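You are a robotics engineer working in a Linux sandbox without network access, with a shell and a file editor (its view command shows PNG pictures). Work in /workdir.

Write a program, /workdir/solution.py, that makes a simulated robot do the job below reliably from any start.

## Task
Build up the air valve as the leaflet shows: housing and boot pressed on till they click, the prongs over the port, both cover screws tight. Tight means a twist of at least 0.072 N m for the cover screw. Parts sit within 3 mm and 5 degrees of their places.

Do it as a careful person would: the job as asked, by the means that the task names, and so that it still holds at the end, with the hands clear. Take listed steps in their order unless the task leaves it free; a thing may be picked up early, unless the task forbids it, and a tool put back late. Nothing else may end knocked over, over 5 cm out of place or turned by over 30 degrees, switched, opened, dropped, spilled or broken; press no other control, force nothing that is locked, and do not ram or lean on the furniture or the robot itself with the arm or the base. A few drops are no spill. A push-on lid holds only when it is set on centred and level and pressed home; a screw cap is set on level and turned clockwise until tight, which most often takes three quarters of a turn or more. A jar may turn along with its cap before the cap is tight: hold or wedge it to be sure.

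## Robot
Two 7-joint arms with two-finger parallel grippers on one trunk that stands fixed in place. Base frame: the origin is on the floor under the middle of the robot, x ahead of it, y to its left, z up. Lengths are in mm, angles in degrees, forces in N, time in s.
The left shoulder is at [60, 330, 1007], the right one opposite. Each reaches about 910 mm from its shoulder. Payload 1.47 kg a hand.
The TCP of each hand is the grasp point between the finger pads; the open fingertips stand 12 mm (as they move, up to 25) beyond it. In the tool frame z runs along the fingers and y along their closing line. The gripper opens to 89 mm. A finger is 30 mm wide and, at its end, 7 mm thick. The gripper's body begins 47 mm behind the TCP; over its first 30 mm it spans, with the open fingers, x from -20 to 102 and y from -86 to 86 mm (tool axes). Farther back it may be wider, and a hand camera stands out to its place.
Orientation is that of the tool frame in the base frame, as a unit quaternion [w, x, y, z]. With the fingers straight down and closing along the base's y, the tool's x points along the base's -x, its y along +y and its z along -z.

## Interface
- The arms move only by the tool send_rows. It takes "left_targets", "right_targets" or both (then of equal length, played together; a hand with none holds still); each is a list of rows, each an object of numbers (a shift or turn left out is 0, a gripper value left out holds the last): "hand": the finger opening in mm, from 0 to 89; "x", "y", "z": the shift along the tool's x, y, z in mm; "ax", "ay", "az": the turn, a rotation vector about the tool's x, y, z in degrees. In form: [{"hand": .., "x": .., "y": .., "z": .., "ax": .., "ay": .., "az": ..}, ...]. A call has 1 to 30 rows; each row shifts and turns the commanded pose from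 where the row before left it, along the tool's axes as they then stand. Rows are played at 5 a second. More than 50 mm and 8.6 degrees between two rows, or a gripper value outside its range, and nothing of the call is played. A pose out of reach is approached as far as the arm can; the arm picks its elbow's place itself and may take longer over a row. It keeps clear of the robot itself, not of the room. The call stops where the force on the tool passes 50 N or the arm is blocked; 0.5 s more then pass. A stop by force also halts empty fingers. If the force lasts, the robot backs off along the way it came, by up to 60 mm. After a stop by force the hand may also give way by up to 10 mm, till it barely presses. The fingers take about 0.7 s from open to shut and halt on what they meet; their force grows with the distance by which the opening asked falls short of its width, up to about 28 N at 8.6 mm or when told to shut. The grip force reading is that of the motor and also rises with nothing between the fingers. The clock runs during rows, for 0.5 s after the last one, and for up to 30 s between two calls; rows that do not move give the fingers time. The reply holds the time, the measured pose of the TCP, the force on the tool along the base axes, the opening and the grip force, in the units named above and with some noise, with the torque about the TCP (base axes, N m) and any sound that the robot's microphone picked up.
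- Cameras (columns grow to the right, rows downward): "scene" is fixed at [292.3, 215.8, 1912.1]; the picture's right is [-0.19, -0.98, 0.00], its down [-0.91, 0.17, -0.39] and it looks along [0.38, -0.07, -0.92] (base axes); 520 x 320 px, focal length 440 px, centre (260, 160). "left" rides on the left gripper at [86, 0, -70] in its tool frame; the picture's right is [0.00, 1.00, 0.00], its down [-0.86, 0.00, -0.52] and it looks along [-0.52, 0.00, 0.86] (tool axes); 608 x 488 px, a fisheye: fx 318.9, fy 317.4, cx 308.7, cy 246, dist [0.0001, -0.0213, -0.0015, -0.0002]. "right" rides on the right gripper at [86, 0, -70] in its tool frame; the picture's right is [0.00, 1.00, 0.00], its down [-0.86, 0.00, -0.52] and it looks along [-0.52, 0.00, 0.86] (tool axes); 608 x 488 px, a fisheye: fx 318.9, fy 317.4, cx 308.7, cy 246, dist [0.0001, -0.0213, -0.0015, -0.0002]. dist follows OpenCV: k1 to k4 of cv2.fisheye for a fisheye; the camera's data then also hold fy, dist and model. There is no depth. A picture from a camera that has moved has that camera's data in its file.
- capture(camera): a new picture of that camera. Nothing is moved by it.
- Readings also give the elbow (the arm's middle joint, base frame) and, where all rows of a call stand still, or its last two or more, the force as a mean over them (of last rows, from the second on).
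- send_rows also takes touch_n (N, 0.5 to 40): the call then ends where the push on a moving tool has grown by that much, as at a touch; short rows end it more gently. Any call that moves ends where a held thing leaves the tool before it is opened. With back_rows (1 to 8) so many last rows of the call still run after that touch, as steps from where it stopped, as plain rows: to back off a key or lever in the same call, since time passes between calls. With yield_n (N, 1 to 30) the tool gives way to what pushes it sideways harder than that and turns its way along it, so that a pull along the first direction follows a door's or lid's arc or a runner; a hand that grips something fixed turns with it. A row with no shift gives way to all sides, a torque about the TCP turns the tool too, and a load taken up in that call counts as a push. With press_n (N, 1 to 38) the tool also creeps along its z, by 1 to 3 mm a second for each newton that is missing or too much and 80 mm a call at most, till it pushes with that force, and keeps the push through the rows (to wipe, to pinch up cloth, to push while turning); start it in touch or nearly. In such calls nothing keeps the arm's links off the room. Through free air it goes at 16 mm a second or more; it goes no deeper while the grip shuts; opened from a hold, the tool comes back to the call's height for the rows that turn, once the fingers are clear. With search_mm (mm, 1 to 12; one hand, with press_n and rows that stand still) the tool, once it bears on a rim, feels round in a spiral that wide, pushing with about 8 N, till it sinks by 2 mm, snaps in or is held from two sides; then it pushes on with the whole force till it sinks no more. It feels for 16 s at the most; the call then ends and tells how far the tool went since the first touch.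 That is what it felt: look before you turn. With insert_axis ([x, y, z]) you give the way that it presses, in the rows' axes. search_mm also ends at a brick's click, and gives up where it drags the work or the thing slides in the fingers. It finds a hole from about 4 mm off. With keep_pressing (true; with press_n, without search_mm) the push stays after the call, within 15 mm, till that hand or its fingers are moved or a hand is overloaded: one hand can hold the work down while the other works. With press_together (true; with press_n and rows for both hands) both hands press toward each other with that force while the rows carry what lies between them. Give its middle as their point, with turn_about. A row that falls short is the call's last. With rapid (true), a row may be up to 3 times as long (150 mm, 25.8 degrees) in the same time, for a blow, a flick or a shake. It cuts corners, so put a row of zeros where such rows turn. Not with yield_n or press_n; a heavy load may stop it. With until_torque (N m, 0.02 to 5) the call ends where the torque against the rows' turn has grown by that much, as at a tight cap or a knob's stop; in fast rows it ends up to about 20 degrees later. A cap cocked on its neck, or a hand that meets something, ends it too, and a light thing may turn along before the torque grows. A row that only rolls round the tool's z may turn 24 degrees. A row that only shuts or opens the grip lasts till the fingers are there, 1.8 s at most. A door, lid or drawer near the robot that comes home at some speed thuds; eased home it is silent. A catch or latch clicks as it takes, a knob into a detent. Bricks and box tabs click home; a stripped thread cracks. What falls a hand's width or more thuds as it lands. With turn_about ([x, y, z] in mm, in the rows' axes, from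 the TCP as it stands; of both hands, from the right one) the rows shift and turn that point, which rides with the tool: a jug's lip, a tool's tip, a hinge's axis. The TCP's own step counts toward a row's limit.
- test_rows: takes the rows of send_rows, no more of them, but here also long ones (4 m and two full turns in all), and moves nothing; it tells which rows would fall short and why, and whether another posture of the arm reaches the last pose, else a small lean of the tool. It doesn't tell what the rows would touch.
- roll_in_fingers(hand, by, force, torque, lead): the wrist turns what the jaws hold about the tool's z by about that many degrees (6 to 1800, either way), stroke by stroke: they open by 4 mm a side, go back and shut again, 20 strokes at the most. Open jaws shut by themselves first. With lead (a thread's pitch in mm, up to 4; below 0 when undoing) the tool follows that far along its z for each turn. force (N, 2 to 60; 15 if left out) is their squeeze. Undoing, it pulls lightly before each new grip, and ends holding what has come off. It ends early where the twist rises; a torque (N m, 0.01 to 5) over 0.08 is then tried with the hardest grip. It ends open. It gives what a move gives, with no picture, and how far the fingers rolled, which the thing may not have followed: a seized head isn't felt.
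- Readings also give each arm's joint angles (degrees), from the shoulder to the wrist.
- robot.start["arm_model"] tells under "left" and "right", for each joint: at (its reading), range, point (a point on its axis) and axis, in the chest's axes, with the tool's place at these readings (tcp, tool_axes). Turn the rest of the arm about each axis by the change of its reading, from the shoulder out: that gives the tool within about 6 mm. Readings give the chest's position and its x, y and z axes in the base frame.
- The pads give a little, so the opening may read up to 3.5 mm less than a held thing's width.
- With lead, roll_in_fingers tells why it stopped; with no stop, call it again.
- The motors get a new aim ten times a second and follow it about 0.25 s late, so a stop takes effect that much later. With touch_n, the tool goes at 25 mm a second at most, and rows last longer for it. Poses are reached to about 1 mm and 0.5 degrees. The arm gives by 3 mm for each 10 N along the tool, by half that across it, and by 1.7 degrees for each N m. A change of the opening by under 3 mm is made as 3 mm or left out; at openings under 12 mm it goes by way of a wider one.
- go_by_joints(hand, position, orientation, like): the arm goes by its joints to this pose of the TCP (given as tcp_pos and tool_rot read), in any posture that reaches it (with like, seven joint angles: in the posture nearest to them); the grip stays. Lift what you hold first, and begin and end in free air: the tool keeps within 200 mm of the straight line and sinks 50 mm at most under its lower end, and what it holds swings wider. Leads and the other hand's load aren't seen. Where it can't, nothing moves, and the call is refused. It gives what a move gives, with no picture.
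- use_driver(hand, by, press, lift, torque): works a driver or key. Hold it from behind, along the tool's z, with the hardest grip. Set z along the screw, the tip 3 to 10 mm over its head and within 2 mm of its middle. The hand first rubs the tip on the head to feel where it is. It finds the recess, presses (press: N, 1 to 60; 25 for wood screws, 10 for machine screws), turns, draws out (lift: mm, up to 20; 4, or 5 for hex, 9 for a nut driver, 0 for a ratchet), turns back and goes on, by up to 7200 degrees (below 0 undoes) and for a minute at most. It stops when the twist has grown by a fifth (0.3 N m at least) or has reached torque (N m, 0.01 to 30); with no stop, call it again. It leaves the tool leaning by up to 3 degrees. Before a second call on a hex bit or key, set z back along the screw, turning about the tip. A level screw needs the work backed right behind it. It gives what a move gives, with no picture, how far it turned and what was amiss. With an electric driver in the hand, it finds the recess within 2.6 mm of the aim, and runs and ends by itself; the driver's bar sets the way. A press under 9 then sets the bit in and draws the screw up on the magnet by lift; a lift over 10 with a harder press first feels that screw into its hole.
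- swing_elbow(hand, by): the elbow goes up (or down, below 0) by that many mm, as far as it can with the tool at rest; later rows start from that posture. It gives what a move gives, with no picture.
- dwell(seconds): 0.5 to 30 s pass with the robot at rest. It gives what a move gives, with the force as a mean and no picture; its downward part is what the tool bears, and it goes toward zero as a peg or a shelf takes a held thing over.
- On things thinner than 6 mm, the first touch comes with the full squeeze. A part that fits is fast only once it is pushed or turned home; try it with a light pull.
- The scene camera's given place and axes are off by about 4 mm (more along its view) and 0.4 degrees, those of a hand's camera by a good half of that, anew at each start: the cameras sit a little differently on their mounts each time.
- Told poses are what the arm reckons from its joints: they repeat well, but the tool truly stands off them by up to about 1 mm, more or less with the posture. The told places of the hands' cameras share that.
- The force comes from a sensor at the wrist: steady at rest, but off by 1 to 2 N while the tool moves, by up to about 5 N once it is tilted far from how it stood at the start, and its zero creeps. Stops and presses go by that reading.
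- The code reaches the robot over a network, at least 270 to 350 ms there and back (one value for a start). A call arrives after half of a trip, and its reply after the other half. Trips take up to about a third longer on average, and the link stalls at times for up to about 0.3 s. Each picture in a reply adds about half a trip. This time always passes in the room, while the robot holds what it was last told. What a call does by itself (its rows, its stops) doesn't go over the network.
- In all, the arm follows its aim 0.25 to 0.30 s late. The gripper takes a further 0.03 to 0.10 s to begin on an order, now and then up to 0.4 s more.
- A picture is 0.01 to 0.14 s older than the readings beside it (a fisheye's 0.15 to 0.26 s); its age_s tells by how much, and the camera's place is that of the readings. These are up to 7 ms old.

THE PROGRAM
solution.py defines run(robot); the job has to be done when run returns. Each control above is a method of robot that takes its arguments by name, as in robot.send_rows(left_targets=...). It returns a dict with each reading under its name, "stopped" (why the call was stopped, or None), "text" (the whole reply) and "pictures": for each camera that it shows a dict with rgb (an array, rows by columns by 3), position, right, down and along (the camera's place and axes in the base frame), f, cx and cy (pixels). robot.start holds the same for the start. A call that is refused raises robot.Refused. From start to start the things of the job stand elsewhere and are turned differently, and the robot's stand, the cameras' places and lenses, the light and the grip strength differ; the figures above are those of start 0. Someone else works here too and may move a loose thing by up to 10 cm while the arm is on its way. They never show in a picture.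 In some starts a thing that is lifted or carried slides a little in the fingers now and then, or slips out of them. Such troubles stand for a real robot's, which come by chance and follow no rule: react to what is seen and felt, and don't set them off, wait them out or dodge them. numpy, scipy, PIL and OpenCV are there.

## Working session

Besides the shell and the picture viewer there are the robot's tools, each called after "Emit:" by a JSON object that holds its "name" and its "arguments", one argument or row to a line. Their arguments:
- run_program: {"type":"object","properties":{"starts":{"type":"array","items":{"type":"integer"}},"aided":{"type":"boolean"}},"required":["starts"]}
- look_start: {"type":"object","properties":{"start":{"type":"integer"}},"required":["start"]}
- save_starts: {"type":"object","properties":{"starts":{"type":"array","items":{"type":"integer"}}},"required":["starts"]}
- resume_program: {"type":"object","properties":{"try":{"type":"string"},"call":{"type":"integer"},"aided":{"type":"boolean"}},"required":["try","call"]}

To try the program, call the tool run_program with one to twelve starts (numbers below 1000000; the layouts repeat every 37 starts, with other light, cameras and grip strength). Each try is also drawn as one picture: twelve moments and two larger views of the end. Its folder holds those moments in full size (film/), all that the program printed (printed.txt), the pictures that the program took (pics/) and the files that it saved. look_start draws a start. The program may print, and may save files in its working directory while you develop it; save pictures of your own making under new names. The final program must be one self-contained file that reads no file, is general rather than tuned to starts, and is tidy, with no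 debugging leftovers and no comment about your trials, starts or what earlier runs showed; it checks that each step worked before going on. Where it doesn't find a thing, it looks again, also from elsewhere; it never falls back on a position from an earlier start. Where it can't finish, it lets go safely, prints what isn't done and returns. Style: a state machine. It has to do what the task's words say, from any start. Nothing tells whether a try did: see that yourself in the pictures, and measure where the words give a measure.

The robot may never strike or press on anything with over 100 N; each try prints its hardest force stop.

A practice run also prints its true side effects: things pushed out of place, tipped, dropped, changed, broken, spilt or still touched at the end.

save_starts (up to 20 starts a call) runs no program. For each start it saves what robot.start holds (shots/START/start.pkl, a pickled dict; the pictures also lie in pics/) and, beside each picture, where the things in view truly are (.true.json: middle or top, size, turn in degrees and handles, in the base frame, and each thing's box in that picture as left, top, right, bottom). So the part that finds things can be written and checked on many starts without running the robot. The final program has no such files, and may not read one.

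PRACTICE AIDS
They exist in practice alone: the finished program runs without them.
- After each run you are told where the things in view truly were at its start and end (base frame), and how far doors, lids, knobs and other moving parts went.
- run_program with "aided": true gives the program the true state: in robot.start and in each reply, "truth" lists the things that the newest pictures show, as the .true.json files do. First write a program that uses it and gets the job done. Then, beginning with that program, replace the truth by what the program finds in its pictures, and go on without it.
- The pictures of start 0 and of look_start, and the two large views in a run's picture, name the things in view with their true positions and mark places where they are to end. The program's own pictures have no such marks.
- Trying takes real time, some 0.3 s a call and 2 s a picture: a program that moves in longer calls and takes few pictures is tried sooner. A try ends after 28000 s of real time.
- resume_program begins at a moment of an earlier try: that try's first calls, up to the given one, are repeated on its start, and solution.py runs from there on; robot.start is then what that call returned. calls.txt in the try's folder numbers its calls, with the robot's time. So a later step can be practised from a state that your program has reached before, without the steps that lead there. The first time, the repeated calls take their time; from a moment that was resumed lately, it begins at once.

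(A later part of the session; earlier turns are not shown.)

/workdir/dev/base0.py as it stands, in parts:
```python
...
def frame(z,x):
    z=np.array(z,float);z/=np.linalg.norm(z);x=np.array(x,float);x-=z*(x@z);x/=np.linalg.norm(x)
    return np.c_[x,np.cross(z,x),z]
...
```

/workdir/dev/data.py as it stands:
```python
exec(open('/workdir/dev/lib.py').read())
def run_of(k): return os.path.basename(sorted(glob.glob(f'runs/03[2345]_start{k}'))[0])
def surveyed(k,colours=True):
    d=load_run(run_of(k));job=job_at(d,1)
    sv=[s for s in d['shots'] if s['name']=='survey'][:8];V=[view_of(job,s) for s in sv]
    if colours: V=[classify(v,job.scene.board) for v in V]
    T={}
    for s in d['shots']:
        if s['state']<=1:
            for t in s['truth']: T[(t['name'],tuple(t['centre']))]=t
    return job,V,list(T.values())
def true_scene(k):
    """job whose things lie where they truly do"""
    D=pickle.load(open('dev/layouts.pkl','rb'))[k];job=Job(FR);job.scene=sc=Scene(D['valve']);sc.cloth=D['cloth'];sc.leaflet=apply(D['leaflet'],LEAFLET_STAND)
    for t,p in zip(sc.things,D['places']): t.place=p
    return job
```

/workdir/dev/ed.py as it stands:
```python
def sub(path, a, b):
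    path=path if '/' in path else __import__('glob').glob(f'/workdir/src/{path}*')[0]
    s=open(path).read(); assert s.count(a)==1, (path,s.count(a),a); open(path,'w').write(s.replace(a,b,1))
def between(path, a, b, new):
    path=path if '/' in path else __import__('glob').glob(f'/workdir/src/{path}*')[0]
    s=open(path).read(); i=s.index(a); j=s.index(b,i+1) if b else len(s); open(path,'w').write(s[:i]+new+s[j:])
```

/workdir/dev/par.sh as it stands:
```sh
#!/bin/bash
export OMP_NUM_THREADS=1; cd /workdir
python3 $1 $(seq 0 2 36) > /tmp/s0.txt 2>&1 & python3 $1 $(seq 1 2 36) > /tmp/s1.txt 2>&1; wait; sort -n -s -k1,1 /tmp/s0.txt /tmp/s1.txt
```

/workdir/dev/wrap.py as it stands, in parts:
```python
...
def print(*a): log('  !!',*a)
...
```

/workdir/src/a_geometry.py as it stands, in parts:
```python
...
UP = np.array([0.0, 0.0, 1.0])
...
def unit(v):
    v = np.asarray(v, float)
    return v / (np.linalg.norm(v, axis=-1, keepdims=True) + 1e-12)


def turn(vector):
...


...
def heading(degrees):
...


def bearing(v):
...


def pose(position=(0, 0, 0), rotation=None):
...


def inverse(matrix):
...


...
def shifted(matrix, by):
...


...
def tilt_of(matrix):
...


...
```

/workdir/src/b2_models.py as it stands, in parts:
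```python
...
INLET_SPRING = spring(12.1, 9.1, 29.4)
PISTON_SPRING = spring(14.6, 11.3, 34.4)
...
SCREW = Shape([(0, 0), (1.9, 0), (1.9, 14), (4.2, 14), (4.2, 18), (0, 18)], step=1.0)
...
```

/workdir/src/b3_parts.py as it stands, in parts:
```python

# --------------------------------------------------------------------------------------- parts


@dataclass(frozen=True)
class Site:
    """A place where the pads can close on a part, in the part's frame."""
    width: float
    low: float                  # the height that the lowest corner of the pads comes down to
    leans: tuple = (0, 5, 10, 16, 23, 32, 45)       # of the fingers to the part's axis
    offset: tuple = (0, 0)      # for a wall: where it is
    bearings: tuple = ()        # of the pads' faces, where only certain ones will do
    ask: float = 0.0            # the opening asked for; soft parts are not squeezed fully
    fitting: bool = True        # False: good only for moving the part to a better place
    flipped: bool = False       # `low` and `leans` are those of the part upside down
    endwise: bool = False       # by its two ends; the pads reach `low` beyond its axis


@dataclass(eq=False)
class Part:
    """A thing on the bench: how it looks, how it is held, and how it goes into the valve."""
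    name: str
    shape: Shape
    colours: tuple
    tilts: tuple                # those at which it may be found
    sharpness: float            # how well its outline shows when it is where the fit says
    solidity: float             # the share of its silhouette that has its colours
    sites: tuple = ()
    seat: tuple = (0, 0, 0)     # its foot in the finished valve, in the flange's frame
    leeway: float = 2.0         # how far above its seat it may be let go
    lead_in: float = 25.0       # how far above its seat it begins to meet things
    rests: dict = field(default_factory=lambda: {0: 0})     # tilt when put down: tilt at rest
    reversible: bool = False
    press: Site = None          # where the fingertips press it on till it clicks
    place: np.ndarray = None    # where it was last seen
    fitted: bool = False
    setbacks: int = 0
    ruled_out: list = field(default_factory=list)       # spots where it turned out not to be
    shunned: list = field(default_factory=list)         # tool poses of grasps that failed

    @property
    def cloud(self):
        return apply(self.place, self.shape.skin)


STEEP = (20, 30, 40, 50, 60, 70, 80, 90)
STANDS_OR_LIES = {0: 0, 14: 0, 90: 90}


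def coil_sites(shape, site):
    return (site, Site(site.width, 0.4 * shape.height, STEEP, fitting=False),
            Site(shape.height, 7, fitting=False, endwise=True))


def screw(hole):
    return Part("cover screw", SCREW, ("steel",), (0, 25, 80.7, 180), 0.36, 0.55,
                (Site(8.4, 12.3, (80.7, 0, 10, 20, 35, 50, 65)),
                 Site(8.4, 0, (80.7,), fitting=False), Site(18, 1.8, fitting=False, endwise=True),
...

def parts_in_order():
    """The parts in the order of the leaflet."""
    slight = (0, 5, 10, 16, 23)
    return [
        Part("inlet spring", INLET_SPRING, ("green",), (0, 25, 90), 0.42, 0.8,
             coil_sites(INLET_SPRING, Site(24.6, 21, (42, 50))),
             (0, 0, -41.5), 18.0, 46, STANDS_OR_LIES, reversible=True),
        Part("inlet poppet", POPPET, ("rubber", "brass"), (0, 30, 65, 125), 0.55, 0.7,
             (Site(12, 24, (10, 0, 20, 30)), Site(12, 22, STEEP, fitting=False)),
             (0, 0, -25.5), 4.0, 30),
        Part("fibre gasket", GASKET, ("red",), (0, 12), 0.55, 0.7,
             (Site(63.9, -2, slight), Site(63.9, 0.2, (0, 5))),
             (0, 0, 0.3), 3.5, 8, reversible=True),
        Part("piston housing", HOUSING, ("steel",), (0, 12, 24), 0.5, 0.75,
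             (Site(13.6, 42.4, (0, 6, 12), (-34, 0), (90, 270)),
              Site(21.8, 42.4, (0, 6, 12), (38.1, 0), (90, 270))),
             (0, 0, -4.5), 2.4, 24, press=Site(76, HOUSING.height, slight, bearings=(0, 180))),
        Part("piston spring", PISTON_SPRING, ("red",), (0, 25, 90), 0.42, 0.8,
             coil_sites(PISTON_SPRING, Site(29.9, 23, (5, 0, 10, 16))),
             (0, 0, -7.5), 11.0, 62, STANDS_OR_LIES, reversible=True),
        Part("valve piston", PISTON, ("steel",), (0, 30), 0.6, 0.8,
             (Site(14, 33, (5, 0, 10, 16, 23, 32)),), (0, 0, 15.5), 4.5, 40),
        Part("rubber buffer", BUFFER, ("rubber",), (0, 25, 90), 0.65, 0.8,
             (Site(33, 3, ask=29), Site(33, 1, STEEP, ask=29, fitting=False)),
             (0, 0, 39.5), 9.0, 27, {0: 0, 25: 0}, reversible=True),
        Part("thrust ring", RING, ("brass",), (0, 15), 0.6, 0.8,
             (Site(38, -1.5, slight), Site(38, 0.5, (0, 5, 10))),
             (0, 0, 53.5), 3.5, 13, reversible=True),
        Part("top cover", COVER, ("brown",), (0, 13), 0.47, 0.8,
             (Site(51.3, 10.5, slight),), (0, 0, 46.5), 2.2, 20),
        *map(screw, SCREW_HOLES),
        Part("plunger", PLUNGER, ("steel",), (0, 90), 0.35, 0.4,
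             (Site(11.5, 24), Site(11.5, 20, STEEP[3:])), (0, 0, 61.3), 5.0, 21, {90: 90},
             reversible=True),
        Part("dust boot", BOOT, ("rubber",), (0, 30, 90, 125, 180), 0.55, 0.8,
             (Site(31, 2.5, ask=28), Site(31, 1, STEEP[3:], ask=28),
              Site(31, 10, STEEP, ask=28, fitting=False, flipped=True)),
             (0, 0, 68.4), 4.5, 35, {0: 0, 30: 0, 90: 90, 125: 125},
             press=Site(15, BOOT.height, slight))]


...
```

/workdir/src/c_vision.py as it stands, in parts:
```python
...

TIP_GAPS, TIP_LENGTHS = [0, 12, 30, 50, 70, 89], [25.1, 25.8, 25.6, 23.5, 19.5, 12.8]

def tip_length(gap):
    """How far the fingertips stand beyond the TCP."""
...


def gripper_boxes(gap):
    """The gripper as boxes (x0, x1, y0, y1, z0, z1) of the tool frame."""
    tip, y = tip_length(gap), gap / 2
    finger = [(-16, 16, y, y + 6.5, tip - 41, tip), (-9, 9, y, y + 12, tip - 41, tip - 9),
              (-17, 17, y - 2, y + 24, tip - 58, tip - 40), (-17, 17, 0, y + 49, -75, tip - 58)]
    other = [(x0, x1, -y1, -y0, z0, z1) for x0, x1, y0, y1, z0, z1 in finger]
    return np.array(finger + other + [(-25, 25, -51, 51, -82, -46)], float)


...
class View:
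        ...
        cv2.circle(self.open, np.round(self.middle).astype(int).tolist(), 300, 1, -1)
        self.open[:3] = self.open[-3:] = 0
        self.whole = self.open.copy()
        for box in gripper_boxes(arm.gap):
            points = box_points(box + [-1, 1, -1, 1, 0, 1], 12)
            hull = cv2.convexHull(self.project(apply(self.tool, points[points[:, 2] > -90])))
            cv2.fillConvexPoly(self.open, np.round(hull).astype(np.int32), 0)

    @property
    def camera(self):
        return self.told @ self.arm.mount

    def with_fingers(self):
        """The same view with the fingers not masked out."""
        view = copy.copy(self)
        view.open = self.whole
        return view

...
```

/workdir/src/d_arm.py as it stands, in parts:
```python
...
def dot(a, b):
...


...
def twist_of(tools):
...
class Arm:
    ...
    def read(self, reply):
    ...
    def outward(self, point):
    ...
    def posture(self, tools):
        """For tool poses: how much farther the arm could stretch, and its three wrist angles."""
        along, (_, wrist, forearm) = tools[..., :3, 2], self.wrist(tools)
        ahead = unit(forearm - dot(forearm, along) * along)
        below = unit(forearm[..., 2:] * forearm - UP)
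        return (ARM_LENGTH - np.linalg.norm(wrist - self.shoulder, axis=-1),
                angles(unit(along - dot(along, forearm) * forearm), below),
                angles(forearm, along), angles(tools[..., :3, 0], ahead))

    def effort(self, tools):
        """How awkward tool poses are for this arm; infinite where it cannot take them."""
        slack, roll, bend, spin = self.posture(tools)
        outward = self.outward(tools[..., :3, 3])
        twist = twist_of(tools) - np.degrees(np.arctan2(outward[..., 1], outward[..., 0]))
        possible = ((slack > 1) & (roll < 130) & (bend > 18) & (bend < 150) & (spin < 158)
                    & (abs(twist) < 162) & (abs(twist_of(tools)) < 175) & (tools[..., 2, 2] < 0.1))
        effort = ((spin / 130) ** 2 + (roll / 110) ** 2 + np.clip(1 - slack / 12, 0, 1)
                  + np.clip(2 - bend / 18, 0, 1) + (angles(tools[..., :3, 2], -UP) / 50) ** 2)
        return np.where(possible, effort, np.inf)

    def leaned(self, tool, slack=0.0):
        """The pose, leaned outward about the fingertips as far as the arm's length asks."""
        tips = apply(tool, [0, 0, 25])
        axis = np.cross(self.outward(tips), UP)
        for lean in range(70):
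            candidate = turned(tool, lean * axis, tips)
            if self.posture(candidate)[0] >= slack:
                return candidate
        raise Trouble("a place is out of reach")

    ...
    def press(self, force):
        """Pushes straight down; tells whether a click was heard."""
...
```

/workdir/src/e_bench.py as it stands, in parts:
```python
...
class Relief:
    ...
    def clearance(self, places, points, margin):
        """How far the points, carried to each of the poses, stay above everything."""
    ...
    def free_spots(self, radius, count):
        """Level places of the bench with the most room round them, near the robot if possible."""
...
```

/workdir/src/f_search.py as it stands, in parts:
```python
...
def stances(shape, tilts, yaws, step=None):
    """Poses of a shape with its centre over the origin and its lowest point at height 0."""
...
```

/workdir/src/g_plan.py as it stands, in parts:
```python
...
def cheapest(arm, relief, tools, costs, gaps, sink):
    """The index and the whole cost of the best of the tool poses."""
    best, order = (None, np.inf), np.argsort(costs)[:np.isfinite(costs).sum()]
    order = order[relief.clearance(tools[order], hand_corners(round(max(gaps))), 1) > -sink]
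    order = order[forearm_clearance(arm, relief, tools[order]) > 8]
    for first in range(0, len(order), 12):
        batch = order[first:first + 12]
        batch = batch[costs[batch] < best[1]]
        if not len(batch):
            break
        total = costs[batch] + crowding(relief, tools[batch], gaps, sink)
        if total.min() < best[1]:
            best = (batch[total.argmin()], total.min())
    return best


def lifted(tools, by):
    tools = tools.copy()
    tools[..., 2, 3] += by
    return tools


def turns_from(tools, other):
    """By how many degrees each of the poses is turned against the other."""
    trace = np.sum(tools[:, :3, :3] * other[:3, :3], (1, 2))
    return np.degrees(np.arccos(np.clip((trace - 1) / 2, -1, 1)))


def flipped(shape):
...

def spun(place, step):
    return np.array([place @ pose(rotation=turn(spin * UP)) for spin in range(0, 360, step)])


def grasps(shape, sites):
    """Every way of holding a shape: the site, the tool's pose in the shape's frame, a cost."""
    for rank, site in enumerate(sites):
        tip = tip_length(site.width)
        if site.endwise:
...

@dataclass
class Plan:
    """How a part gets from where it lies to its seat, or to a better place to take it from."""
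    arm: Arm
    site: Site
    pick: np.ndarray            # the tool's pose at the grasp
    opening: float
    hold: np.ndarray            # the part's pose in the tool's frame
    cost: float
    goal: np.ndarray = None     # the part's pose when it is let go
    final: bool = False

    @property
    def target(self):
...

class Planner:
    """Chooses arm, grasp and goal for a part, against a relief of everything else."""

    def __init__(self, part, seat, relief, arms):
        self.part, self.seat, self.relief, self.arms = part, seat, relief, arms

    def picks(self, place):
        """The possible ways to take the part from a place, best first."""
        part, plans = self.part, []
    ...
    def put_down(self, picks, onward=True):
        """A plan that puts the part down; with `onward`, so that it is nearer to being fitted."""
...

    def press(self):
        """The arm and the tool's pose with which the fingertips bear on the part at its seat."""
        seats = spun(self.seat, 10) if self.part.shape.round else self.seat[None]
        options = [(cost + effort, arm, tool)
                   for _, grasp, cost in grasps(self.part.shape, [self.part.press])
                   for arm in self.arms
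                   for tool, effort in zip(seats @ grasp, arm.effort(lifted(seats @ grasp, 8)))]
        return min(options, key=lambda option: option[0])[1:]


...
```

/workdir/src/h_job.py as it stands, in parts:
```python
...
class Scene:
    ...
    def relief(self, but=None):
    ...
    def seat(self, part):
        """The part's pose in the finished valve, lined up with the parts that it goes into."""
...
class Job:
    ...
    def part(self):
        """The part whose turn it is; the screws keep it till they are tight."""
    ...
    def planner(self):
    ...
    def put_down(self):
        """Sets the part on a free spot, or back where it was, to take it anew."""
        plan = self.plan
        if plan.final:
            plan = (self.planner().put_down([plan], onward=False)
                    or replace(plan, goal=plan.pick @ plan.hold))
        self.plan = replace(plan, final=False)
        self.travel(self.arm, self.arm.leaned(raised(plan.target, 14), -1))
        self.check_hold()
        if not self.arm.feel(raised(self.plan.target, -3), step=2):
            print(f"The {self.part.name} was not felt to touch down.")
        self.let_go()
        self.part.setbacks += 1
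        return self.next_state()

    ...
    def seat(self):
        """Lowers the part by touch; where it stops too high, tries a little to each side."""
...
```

```bash
cd /workdir; cat > /tmp/e.py <<'E'
exec(open('/workdir/dev/ed.py').read())
sub('d_','''        below = unit(forearm[..., 2:] * forearm - UP)
''','''        below = forearm[..., 2:] * self.outward(wrist) - dot(forearm, self.outward(wrist)) * UP
''')
between('b3','''@dataclass(frozen=True)
class Site''','''@dataclass(eq=False)''','''@dataclass(frozen=True)
class Site:
    """A place where the pads can close on a part to fit it, in the part's frame."""
    width: float
    low: float                  # the height that the lowest corner of the pads comes down to
    leans: tuple = (0, 5, 10, 16, 23, 32, 45)       # of the fingers to the part's axis
    offset: tuple = (0, 0)      # for a wall: where it is
    bearings: tuple = ()        # of the pads' faces, where only certain ones will do
    ask: float = 0.0            # the opening asked for; soft parts are not squeezed fully

    def tools(self, shape):
        """The tool's poses in the part's frame, each with a cost."""
        directions = self.bearings or ([0] if shape.round else range(0, 360, 15))
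        for (order, lean), direction, side in itertools.product(enumerate(self.leans), directions,
                                                                (1, -1)):
            if side > 0 or lean:
                out = heading(direction)
                across = np.cross(UP, out)
                axes = turn(-side * lean * across) @ np.column_stack([out, -across, -UP])
                lead = np.interp(lean, [0, 10, 45], [-13, -6, 0])
                corner = np.append(self.offset, self.low + 3) + side * lead * out
                yield (pose(corner - axes @ [-13 * side, 0, tip_length(self.width) - 3], axes),
                       0.2 * order + 0.3 * (side < 0))


@dataclass(frozen=True)
class Pinch:
    """A point on a part's axis by which it can be moved to a better place, from any side."""
    width: float
    height: float
    depth: float                # how far the pads reach beyond that point
    ask: float = 0.0
    endwise: bool = False       # the pads close along the axis

    def tools(self, shape):
        if self.endwise:
            turns = [turn([90 * side, 0, 0]) for side in (1, -1)]
        else:
            turns = [turn([0, lean, 0]) for lean in range(-180, 180, 10)]
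        for axes, across in itertools.product(turns, (0, 1, -1)):
            spot = [across * (16 - self.depth), 0, tip_length(self.width) - self.depth]
            yield pose(self.height * UP - axes @ spot, axes), 0.3 * abs(across)


''')
sub('b3','''    sites: tuple = ()
''','''    sites: tuple = ()           # of Site and Pinch, the best first
''')
between('b3','STEEP = (20','def parts_in_order','''STANDS_OR_LIES = {0: 0, 14: 0, 90: 90}


def screw(hole):
    return Part("cover screw", SCREW, ("steel",), (0, 25, 80.7, 180), 0.36, 0.55,
                (Site(8.4, 12.3, (80.7, 0, 10, 20, 35, 50, 65)), Pinch(8.4, 16, 3.2),
                 Pinch(3.8, 9, 2.6), Pinch(18, 9, 2.6, endwise=True)),
                (*hole, 47), 2.0, 13, {80.7: 80.7, 100: 80.7, 120: 80.7})


''')
sub('b3','coil_sites(INLET_SPRING, Site(24.6, 21, (42, 50))),','(Site(24.6, 21, (42, 50)), Pinch(24.6, 16, 7)),')
sub('b3','coil_sites(PISTON_SPRING, Site(29.9, 23, (5, 0, 10, 16))),','(Site(29.9, 23, (5, 0, 10, 16)), Pinch(29.9, 19, 7)),')
sub('b3','Site(12, 22, STEEP, fitting=False)','Pinch(12, 29, 5)')
sub('b3','Site(33, 1, STEEP, ask=29, fitting=False)','Pinch(33, 6.5, 5, ask=29)')
sub('b3','Site(11.5, 20, STEEP[3:])','Site(11.5, 20, (50, 60, 70, 80, 90)), Pinch(11.5, 18, 4)')
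sub('b3','''Site(31, 1, STEEP[3:], ask=28),
              Site(31, 10, STEEP, ask=28, fitting=False, flipped=True)),''','''Site(31, 1, (50, 60, 70, 80, 90), ask=28),
              Pinch(31, 5.5, 4.5, ask=28)),''')
between('g_','def spun(','@dataclass','''def spun(place, step):
    """The pose turned about its own axis, in steps that begin with its y axis level."""
    level = bearing(np.cross(place[2, :3], UP)) if tilt_of(place) % 180 > 1 else 0
    return np.array([place @ pose(rotation=turn((spin + level + 90) * UP))
                     for spin in range(0, 360, step)])


''')
between('g_','@dataclass\nclass Plan','''    @property
    def target''','''@dataclass
class Plan:
    """How a part gets from where it lies to its seat, or to a better place to take it from."""
    arm: Arm
    site: Site | Pinch
    hold: np.ndarray            # the part's pose in the tool's frame
    cost: float
    pick: np.ndarray = None     # the tool's pose at the grasp
    opening: float = 0.0
    goal: np.ndarray = None     # the part's pose when it is let go
    final: bool = False

''')
between('g_','class Planner','''    def press(self)''','''def best_of(plans, complete):
    """The cheapest of the plans, once they are completed; completing never lowers a cost."""
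    best = None
    for plan in sorted(filter(None, plans), key=lambda plan: plan.cost):
        if best and plan.cost > best.cost - 0.2:
            break
        plan = complete(plan)
        if plan and (not best or plan.cost < best.cost):
            best = plan
    return best


class Planner:
    """Chooses arm, grasp and goal for a part, against a relief of everything else."""

    DEAD_END = 30.0     # the cost of a resting place from which the part cannot be fitted at once

    def __init__(self, part, seat, relief, arms):
        self.part, self.seat, self.relief, self.arms = part, seat, relief, arms
        self.grasps = [Plan(arm, site, inverse(tool), rank + cost)
                       for rank, site in enumerate(part.sites)
                       for tool, cost in site.tools(part.shape) for arm in arms]

    def poses_like(self, place, step=10):
        """All poses of the part that look the same as this one."""
        return spun(place, step) if self.part.shape.round else place[None]

    def starts(self, place):
        poses = self.poses_like(place)
        return np.vstack([poses, poses @ flipped(self.part.shape)] if self.part.reversible
                         else [poses])

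    def taking(self, plan, starts):
        """The plan, completed with the best way to take the part; None if there is none."""
        tools, arm, width = starts @ inverse(plan.hold), plan.arm, plan.site.width
        costs = arm.effort_of_lift(tools, 15)
        for failed in self.part.shunned:
            costs += 3 * np.clip(1 - turns_from(tools, failed) / 50, 0, 1)
        best = None
        for room, penalty in ((5, 0), (2.6, 2)):
            opening = max(width + 2 * room, 14)
            index, cost = cheapest(arm, self.relief, tools, costs + penalty, (width, opening), 1.0)
            if index is not None and (not best or plan.cost + cost < best.cost):
                best = replace(plan, pick=tools[index], opening=opening, cost=plan.cost + cost)
        return best

    def toward(self, plan, goals, rise, sink, costs=0.0):
        """The plan, completed with the best of the goals; None if the hand can take none."""
        tools = goals @ inverse(plan.hold)
        index, cost = cheapest(plan.arm, self.relief, tools,
                               costs + plan.arm.effort_of_lift(tools, rise),
                               (plan.site.width + 2,), sink)
        return None if index is None else replace(plan, goal=goals[index], cost=plan.cost + cost)

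    def to_seat(self, plan, near=None):
        """The plan, completed with the seat; with `near`, the tool stays close to that pose."""
        goals = self.poses_like(self.seat, 5)
        costs = 0.0 if near is None else turns_from(goals @ inverse(plan.hold), near) / 10
        plan = self.toward(plan, goals, self.part.lead_in, self.part.leeway - 0.5, costs)
        return plan and replace(plan, final=True)

    @functools.cached_property
    def fittings(self):
        return [self.to_seat(plan) for plan in self.grasps if isinstance(plan.site, Site)]

    def direct(self, place):
        """The best plan that takes the part from this place straight to its seat."""
        return best_of(self.fittings, functools.partial(self.taking, starts=self.starts(place)))

    @functools.cached_property
    def rests(self):
        """Poses in which to let the part go on a free spot, and what fitting it then costs."""
        shape, goals, costs = self.part.shape, [], []
        yaws = [0] if shape.round else range(0, 360, 20)
        for rank, spot in enumerate(self.relief.free_spots(min(shape.radius, 36) + 3, 5)):
            onward = {}
            for tilt in set(self.part.rests.values()):
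                plans = [self.direct(shifted(s, spot)) for s in stances(shape, [tilt], yaws, 20)]
                dear = [plan.cost if plan else self.DEAD_END for plan in plans]
                onward[tilt] = ndimage.uniform_filter1d(dear, 3, float, mode="wrap")
            for tilt, rest in self.part.rests.items():
                for stance, cost in zip(stances(shape, [tilt], yaws, 20),
                                        itertools.cycle(onward[rest])):
                    place = shifted(stance, spot)
                    if self.relief.clearance(place, shape.skin, 5) > -1:
                        goals.append(self.poses_like(place, 10 if rest == 0 else 90))
                        costs += [cost + 0.5 * rank + abs(tilt - rest) / 8] * len(goals[-1])
        return np.vstack(goals or [np.zeros((0, 4, 4))]), np.array(costs)

    def to_rest(self, plan):
        """The plan, completed with a free spot to put the part down on."""
        goals, costs = self.rests
        nearness = np.linalg.norm((goals - plan.pick @ plan.hold)[:, :2, 3], axis=1) < 50
        return self.toward(plan, goals, 15, 1.0, costs + 10 * nearness * (costs >= self.DEAD_END))

    def plan(self, dearest=9.0):
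        """A plan straight to the seat or, where that is awkward, one by way of a free spot."""
        direct = self.direct(self.part.place)
        if direct and direct.cost < dearest:
            return direct
        starts = self.starts(self.part.place)
        relay = best_of([self.taking(plan, starts) for plan in self.grasps], self.to_rest)
        return relay if relay and (not direct or relay.cost < direct.cost - 1) else direct

''')
sub('g_','''        seats = spun(self.seat, 10) if self.part.shape.round else self.seat[None]
''','''        seats = self.poses_like(self.seat)
''')
sub('g_','for _, grasp, cost in grasps(self.part.shape, [self.part.press])','for grasp, cost in self.part.press.tools(self.part.shape)')
sub('g_','arm.effort(lifted(seats @ grasp, 8))','arm.effort_of_lift(seats @ grasp, 8)')
between('g_','def lifted(','def turns_from','')
sub('d_','''    def leaned(self''','''    def effort_of_lift(self, tools, by):
        """The effort at these poses or that much higher, whichever is the greater."""
        efforts, downward = np.full(len(tools), np.inf), tools[:, 2, 2] < 0.1
        if downward.any():
            lift = np.array([np.zeros((4, 4)), pose(by * UP) - np.eye(4)])
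            efforts[downward] = self.effort(tools[downward] + lift[:, None]).max(0)
        return efforts

    def leaned(self''')
sub('d_',''' & (abs(twist_of(tools)) < 175) & (tools[..., 2, 2] < 0.1))''',''' & (abs(twist_of(tools)) < 175))''')
sub('g_','''    order = order[relief.clearance''','''    if not len(order):
        return best
    order = order[relief.clearance''')
sub('h_','''self.planner().put_down([plan], onward=False)''','''self.planner().to_rest(plan)''')
s=open('/workdir/src/c_vision.py').read()
i=s.index('TIP_GAPS, TIP');j=s.index('def gripper_boxes')
blk=s[i:j];open('/workdir/src/c_vision.py','w').write(s[:i].rstrip('\n')+'\n\n\n'+s[j:])
sub('b3','''@dataclass(frozen=True)
class Site''',blk+'''@dataclass(frozen=True)
class Site''')
sub('b3','''-- parts


''','''-- parts

''')
E
python3 /tmp/e.py; python3 - <<'E'
exec(open('/workdir/dev/lib.py').read())
for t,h in((80,30),(90,200),(20,-50)):
    print(spun(pose(rotation=turn(t*heading(h))@turn(37*UP)),90)[:,2,1])
E
```

```text
[-0.   -0.98  0.    0.98]
[ 0. -1. -0.  1.]
[ 0.   -0.34 -0.    0.34]
```

```bash
cd /workdir; sed -i 's/{80.7: 80.7, 100: 80.7, 120: 80.7})/dict.fromkeys((80.7, 60, 100, 120), 80.7))/' src/b3_parts.py; time LIM=8 dev/par.sh dev/t_plan2.py > /tmp/p.txt; cut -c1-230 /tmp/p.txt | sed -E 's/ tw[-0-9]+>[-0-9]+//g; s/RELAY/R/g'
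```

```text
0 B695,129 screw t81 b100 [-107  -76] NONE 1s
0 B695,129 screw t81 b30 [ 89 -10] NONE 1s
Traceback (most recent call last):
  File "/workdir/dev/t_plan2.py", line 14, in <module>
    pl=Planner(p,sc.seat(p),sc.relief(p),job.arms).plan()
  File "src/g_plan.py", line 203, in plan
    relay = best_of([self.taking(plan, starts) for plan in self.grasps], self.to_rest)
  File "src/g_plan.py", line 108, in best_of
    plan = complete(plan)
  File "src/g_plan.py", line 193, in to_rest
    goals, costs = self.rests
                   ^^^^^^^^^^
  File "src/g_plan.py", line 181, in rests
    onward[tilt] = ndimage.uniform_filter1d(dear, 3, float, mode="wrap")
                   ~~~~~~~~~~~~~~~~~~~~~~~~^^^^^^^^^^^^^^^^^^^^^^^^^^^^^
TypeError: '<' not supported between instances of 'type' and 'int'
Traceback (most recent call last):
  File "/workdir/dev/t_plan2.py", line 14, in <module>
    pl=Planner(p,sc.seat(p),sc.relief(p),job.arms).plan()
  File "src/g_plan.py", line 203, in plan
    relay = best_of([self.taking(plan, starts) for plan in self.grasps], self.to_rest)
  File "src/g_plan.py", line 108, in best_of
    plan = complete(plan)
  File "src/g_plan.py", line 193, in to_rest
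    goals, costs = self.rests
                   ^^^^^^^^^^
  File "src/g_plan.py", line 181, in rests
    onward[tilt] = ndimage.uniform_filter1d(dear, 3, float, mode="wrap")
                   ~~~~~~~~~~~~~~~~~~~~~~~~^^^^^^^^^^^^^^^^^^^^^^^^^^^^^
TypeError: '<' not supported between instances of 'type' and 'int'
real	0m11.813s
user	0m14.033s
sys	0m0.939s
```

```bash
cd /workdir && ls && wc -l src/*.py
```

```text
dev
pics
runs
shots
solution.py
src
start0
stats.py
v
  108 src/a_geometry.py
  152 src/b1_shapes.py
   71 src/b2_models.py
  135 src/b3_parts.py
  216 src/c_vision.py
  224 src/d_arm.py
   58 src/e_bench.py
  291 src/f_search.py
  256 src/g_plan.py
  466 src/h_job.py
 1977 total
```

```bash
cd /workdir && cat src/g_plan.py
```

```text
# ------------------------------------------------------------------------------------ planning

CAMERA_PLACE = np.array([86.0, 0.0, -70.0])
BACK_OF_HAND = [(-38, 38, -51, 51, -150, -82), (-42, 42, -42, 42, -285, -150),
                (-58, 0, -15, 15, -125, -80), (45, 110, -20, 20, -125, -50)]
UNDERSIDE = 48 * unit(lattice([-1, -0.4, 0.4, 1], [-1, -0.4, 0.4, 1], [-0.7]))      # of a link
ABOVE_LOOSE_THINGS = 835.0


@functools.cache
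def hand_points(gap):
    """Points close together on the fingers, and far apart on the rest of the hand."""
    boxes = gripper_boxes(gap)
    return (np.vstack([box_points(box, 2.5, edges_only=True) for box in boxes[[0, 1, 4, 5]]]),
            np.vstack([box_points(np.array(box), 15)
                       for box in (*boxes[[2, 3, 6, 7, 8]], *BACK_OF_HAND)]))


@functools.cache
def hand_corners(gap):
    boxes = [*gripper_boxes(gap), *BACK_OF_HAND]
    return np.vstack([box_points(box + np.array([1, -1, 0, 0, 1, -1]), 50) for box in boxes])


def forearm_clearance(arm, relief, tools):
    """How far the wrist and the forearm stay above everything at these poses."""
    back, wrist, forearm = arm.wrist(tools)
    spine = [(back + wrist) / 2] + [wrist - along * forearm for along in range(0, 200, 45)]
    points = np.stack(spine, -2)[..., None, :] + UNDERSIDE
    return (points[..., 2] - relief.height(points, 16)).min((-1, -2))


def crowding(relief, tools, gaps, sink):
    """How tight it is for the hand at these poses; infinite where it runs into something."""
    cost = np.zeros(len(tools))
    for kind, margin, penalty in ((0, 1, np.inf), (1, 3, np.inf), (0, 3, 1.5), (0, 6, 0.5),
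                                  (1, 6, 2.0), (1, 16, 1.0)):
        points = np.vstack([hand_points(round(gap))[kind] for gap in gaps])
        left = np.flatnonzero(np.isfinite(cost))
        cost[left[relief.clearance(tools[left], points, margin) < 3 * kind - sink]] += penalty
    return cost


def cheapest(arm, relief, tools, costs, gaps, sink):
    """The index and the whole cost of the best of the tool poses."""
    best, order = (None, np.inf), np.argsort(costs)[:np.isfinite(costs).sum()]
    if not len(order):
        return best
    order = order[relief.clearance(tools[order], hand_corners(round(max(gaps))), 1) > -sink]
    order = order[forearm_clearance(arm, relief, tools[order]) > 8]
    for first in range(0, len(order), 12):
        batch = order[first:first + 12]
        batch = batch[costs[batch] < best[1]]
        if not len(batch):
            break
        total = costs[batch] + crowding(relief, tools[batch], gaps, sink)
        if total.min() < best[1]:
            best = (batch[total.argmin()], total.min())
    return best


def turns_from(tools, other):
    """By how many degrees each of the poses is turned against the other."""
    trace = np.sum(tools[:, :3, :3] * other[:3, :3], (1, 2))
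    return np.degrees(np.arccos(np.clip((trace - 1) / 2, -1, 1)))


def flipped(shape):
    return pose(shape.height * UP, turn([180, 0, 0]))


def spun(place, step):
    """The pose turned about its own axis, in steps that begin with its y axis level."""
    level = bearing(np.cross(place[2, :3], UP)) if tilt_of(place) % 180 > 1 else 0
    return np.array([place @ pose(rotation=turn((spin + level + 90) * UP))
                     for spin in range(0, 360, step)])


@dataclass
class Plan:
    """How a part gets from where it lies to its seat, or to a better place to take it from."""
    arm: Arm
    site: Site | Pinch
    hold: np.ndarray            # the part's pose in the tool's frame
    cost: float
    pick: np.ndarray = None     # the tool's pose at the grasp
    opening: float = 0.0
    goal: np.ndarray = None     # the part's pose when it is let go
    final: bool = False

    @property
    def target(self):
        return self.goal @ inverse(self.hold)

    @property
    def holding(self):
        """Whether the opening of the closed fingers is that of the part."""
        return max(self.site.width - 4.5, self.site.ask + 0.5) < self.arm.gap < self.site.width + 3


def best_of(plans, complete):
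    """The cheapest of the plans, once they are completed; completing never lowers a cost."""
    best = None
    for plan in sorted(filter(None, plans), key=lambda plan: plan.cost):
        if best and plan.cost > best.cost - 0.2:
            break
        plan = complete(plan)
        if plan and (not best or plan.cost < best.cost):
            best = plan
    return best


class Planner:
    """Chooses arm, grasp and goal for a part, against a relief of everything else."""

    DEAD_END = 30.0     # the cost of a resting place from which the part cannot be fitted at once

    def __init__(self, part, seat, relief, arms):
        self.part, self.seat, self.relief, self.arms = part, seat, relief, arms
        self.grasps = [Plan(arm, site, inverse(tool), rank + cost)
                       for rank, site in enumerate(part.sites)
                       for tool, cost in site.tools(part.shape) for arm in arms]

    def poses_like(self, place, step=10):
        """All poses of the part that look the same as this one."""
        return spun(place, step) if self.part.shape.round else place[None]

    def starts(self, place):
        poses = self.poses_like(place)
        return np.vstack([poses, poses @ flipped(self.part.shape)] if self.part.reversible
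                         else [poses])

    def taking(self, plan, starts):
        """The plan, completed with the best way to take the part; None if there is none."""
        tools, arm, width = starts @ inverse(plan.hold), plan.arm, plan.site.width
        costs = arm.effort_of_lift(tools, 15)
        for failed in self.part.shunned:
            costs += 3 * np.clip(1 - turns_from(tools, failed) / 50, 0, 1)
        best = None
        for room, penalty in ((5, 0), (2.6, 2)):
            opening = max(width + 2 * room, 14)
            index, cost = cheapest(arm, self.relief, tools, costs + penalty, (width, opening), 1.0)
            if index is not None and (not best or plan.cost + cost < best.cost):
                best = replace(plan, pick=tools[index], opening=opening, cost=plan.cost + cost)
        return best

    def toward(self, plan, goals, rise, sink, costs=0.0):
        """The plan, completed with the best of the goals; None if the hand can take none."""
        tools = goals @ inverse(plan.hold)
        index, cost = cheapest(plan.arm, self.relief, tools,
                               costs + plan.arm.effort_of_lift(tools, rise),
                               (plan.site.width + 2,), sink)
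        return None if index is None else replace(plan, goal=goals[index], cost=plan.cost + cost)

    def to_seat(self, plan, near=None):
        """The plan, completed with the seat; with `near`, the tool stays close to that pose."""
        goals = self.poses_like(self.seat, 5)
        costs = 0.0 if near is None else turns_from(goals @ inverse(plan.hold), near) / 10
        plan = self.toward(plan, goals, self.part.lead_in, self.part.leeway - 0.5, costs)
        return plan and replace(plan, final=True)

    def fittings(self):
        return [self.to_seat(plan) for plan in self.grasps if isinstance(plan.site, Site)]

    def direct(self, place):
        """The best plan that takes the part from this place straight to its seat."""
        return best_of(self.fittings, functools.partial(self.taking, starts=self.starts(place)))

    def rests(self):
        """Poses in which to let the part go on a free spot, and what fitting it then costs."""
        shape, goals, costs = self.part.shape, [], []
        yaws = [0] if shape.round else range(0, 360, 20)
        for rank, spot in enumerate(self.relief.free_spots(min(shape.radius, 36) + 3, 5)):
            onward = {}
            for tilt in set(self.part.rests.values()):
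                plans = [self.direct(shifted(s, spot)) for s in stances(shape, [tilt], yaws, 20)]
                dear = [plan.cost if plan else self.DEAD_END for plan in plans]
                onward[tilt] = ndimage.uniform_filter1d(dear, 3, float, mode="wrap")
            for tilt, rest in self.part.rests.items():
                for stance, cost in zip(stances(shape, [tilt], yaws, 20),
                                        itertools.cycle(onward[rest])):
                    place = shifted(stance, spot)
                    if self.relief.clearance(place, shape.skin, 5) > -1:
                        goals.append(self.poses_like(place, 10 if rest == 0 else 90))
                        costs += [cost + 0.5 * rank + abs(tilt - rest) / 8] * len(goals[-1])
        return np.vstack(goals or [np.zeros((0, 4, 4))]), np.array(costs)

    def to_rest(self, plan):
        """The plan, completed with a free spot to put the part down on."""
        goals, costs = self.rests
        nearness = np.linalg.norm((goals - plan.pick @ plan.hold)[:, :2, 3], axis=1) < 50
        return self.toward(plan, goals, 15, 1.0, costs + 10 * nearness * (costs >= self.DEAD_END))

    def plan(self, dearest=9.0):
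        """A plan straight to the seat or, where that is awkward, one by way of a free spot."""
        direct = self.direct(self.part.place)
        if direct and direct.cost < dearest:
            return direct
        starts = self.starts(self.part.place)
        relay = best_of([self.taking(plan, starts) for plan in self.grasps], self.to_rest)
        return relay if relay and (not direct or relay.cost < direct.cost - 1) else direct

    def press(self):
        """The arm and the tool's pose with which the fingertips bear on the part at its seat."""
        seats = self.poses_like(self.seat)
        options = [(cost + effort, arm, tool)
                   for grasp, cost in self.part.press.tools(self.part.shape)
                   for arm in self.arms
                   for tool, effort in zip(seats @ grasp, arm.effort_of_lift(seats @ grasp, 8))]
        return min(options, key=lambda option: option[0])[1:]


def lookouts(arm, relief, points, count):
    """Tool poses from which the arm's camera sees the points well, from different sides."""
    centre = points.mean(0)
    outward, tools, costs = arm.outward(centre), [], []
    for distance, lean, twist in itertools.product((75, 105, 135, 175), (0, 10, 20, 30, 40),
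                                                   range(-120, 121, 20)):
        along = turn(lean * np.cross(outward, UP)) @ -UP
        tools.append(pose(centre - distance * along,
                          tool_rotation(along, bearing(outward) + twist)))
        costs.append(distance / 40)
    tools = np.array(tools)
    costs = costs + arm.effort(tools)
    fingers, rest = hand_points(round(OPEN))
    costs[relief.clearance(tools, np.vstack([fingers[::3], rest]), 16) < 12] = np.inf
    eyes = tools[:, :3, :3] @ CAMERA_PLACE + tools[:, :3, 3]
    for i in np.flatnonzero(np.isfinite(costs)):
        costs[i] += 6 * relief.hides(points, eyes[i]).mean()
    sights, chosen = unit(eyes - centre), []
    while len(chosen) < count and np.isfinite(costs.min()):
        best = costs.argmin()
        chosen.append(tools[best])
        costs += 4 * np.clip(1 - angles(sights, sights[best]) / 42, 0, 1)
        costs += abs(twist_of(tools) - twist_of(tools[best])) / 200
    return chosen


def route(arm, relief, goal, gap, load):
    """Poses that lead the hand, with the points of its load, to the goal over all obstacles."""
    points = np.vstack([load, *(group[::2] for opening in {round(arm.gap), round(gap)}
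                                for group in hand_points(opening))])
    ends = np.array([arm.aim, goal])
    needed = min(14, relief.clearance(ends, points, 10).min() - 0.5)
    lowest = ends[:, 2, 3].min()
    if np.linalg.norm((goal - arm.aim)[:2, 3]) > 50:
        lowest = max(lowest, ABOVE_LOOSE_THINGS - (ends[:, 2, :3] @ points.T).min())
    for height in np.arange(lowest, lowest + 350, 25):
        stops = [arm.leaned(raised(end, height - end[2, 3]), 1.0)
                 for end in ends if end[2, 3] < height] + [goal]
        if relief.clearance(np.array(arm.way(stops, 14)), points, 10).min() >= needed:
            return stops
    raise Trouble("no free way was found")
```

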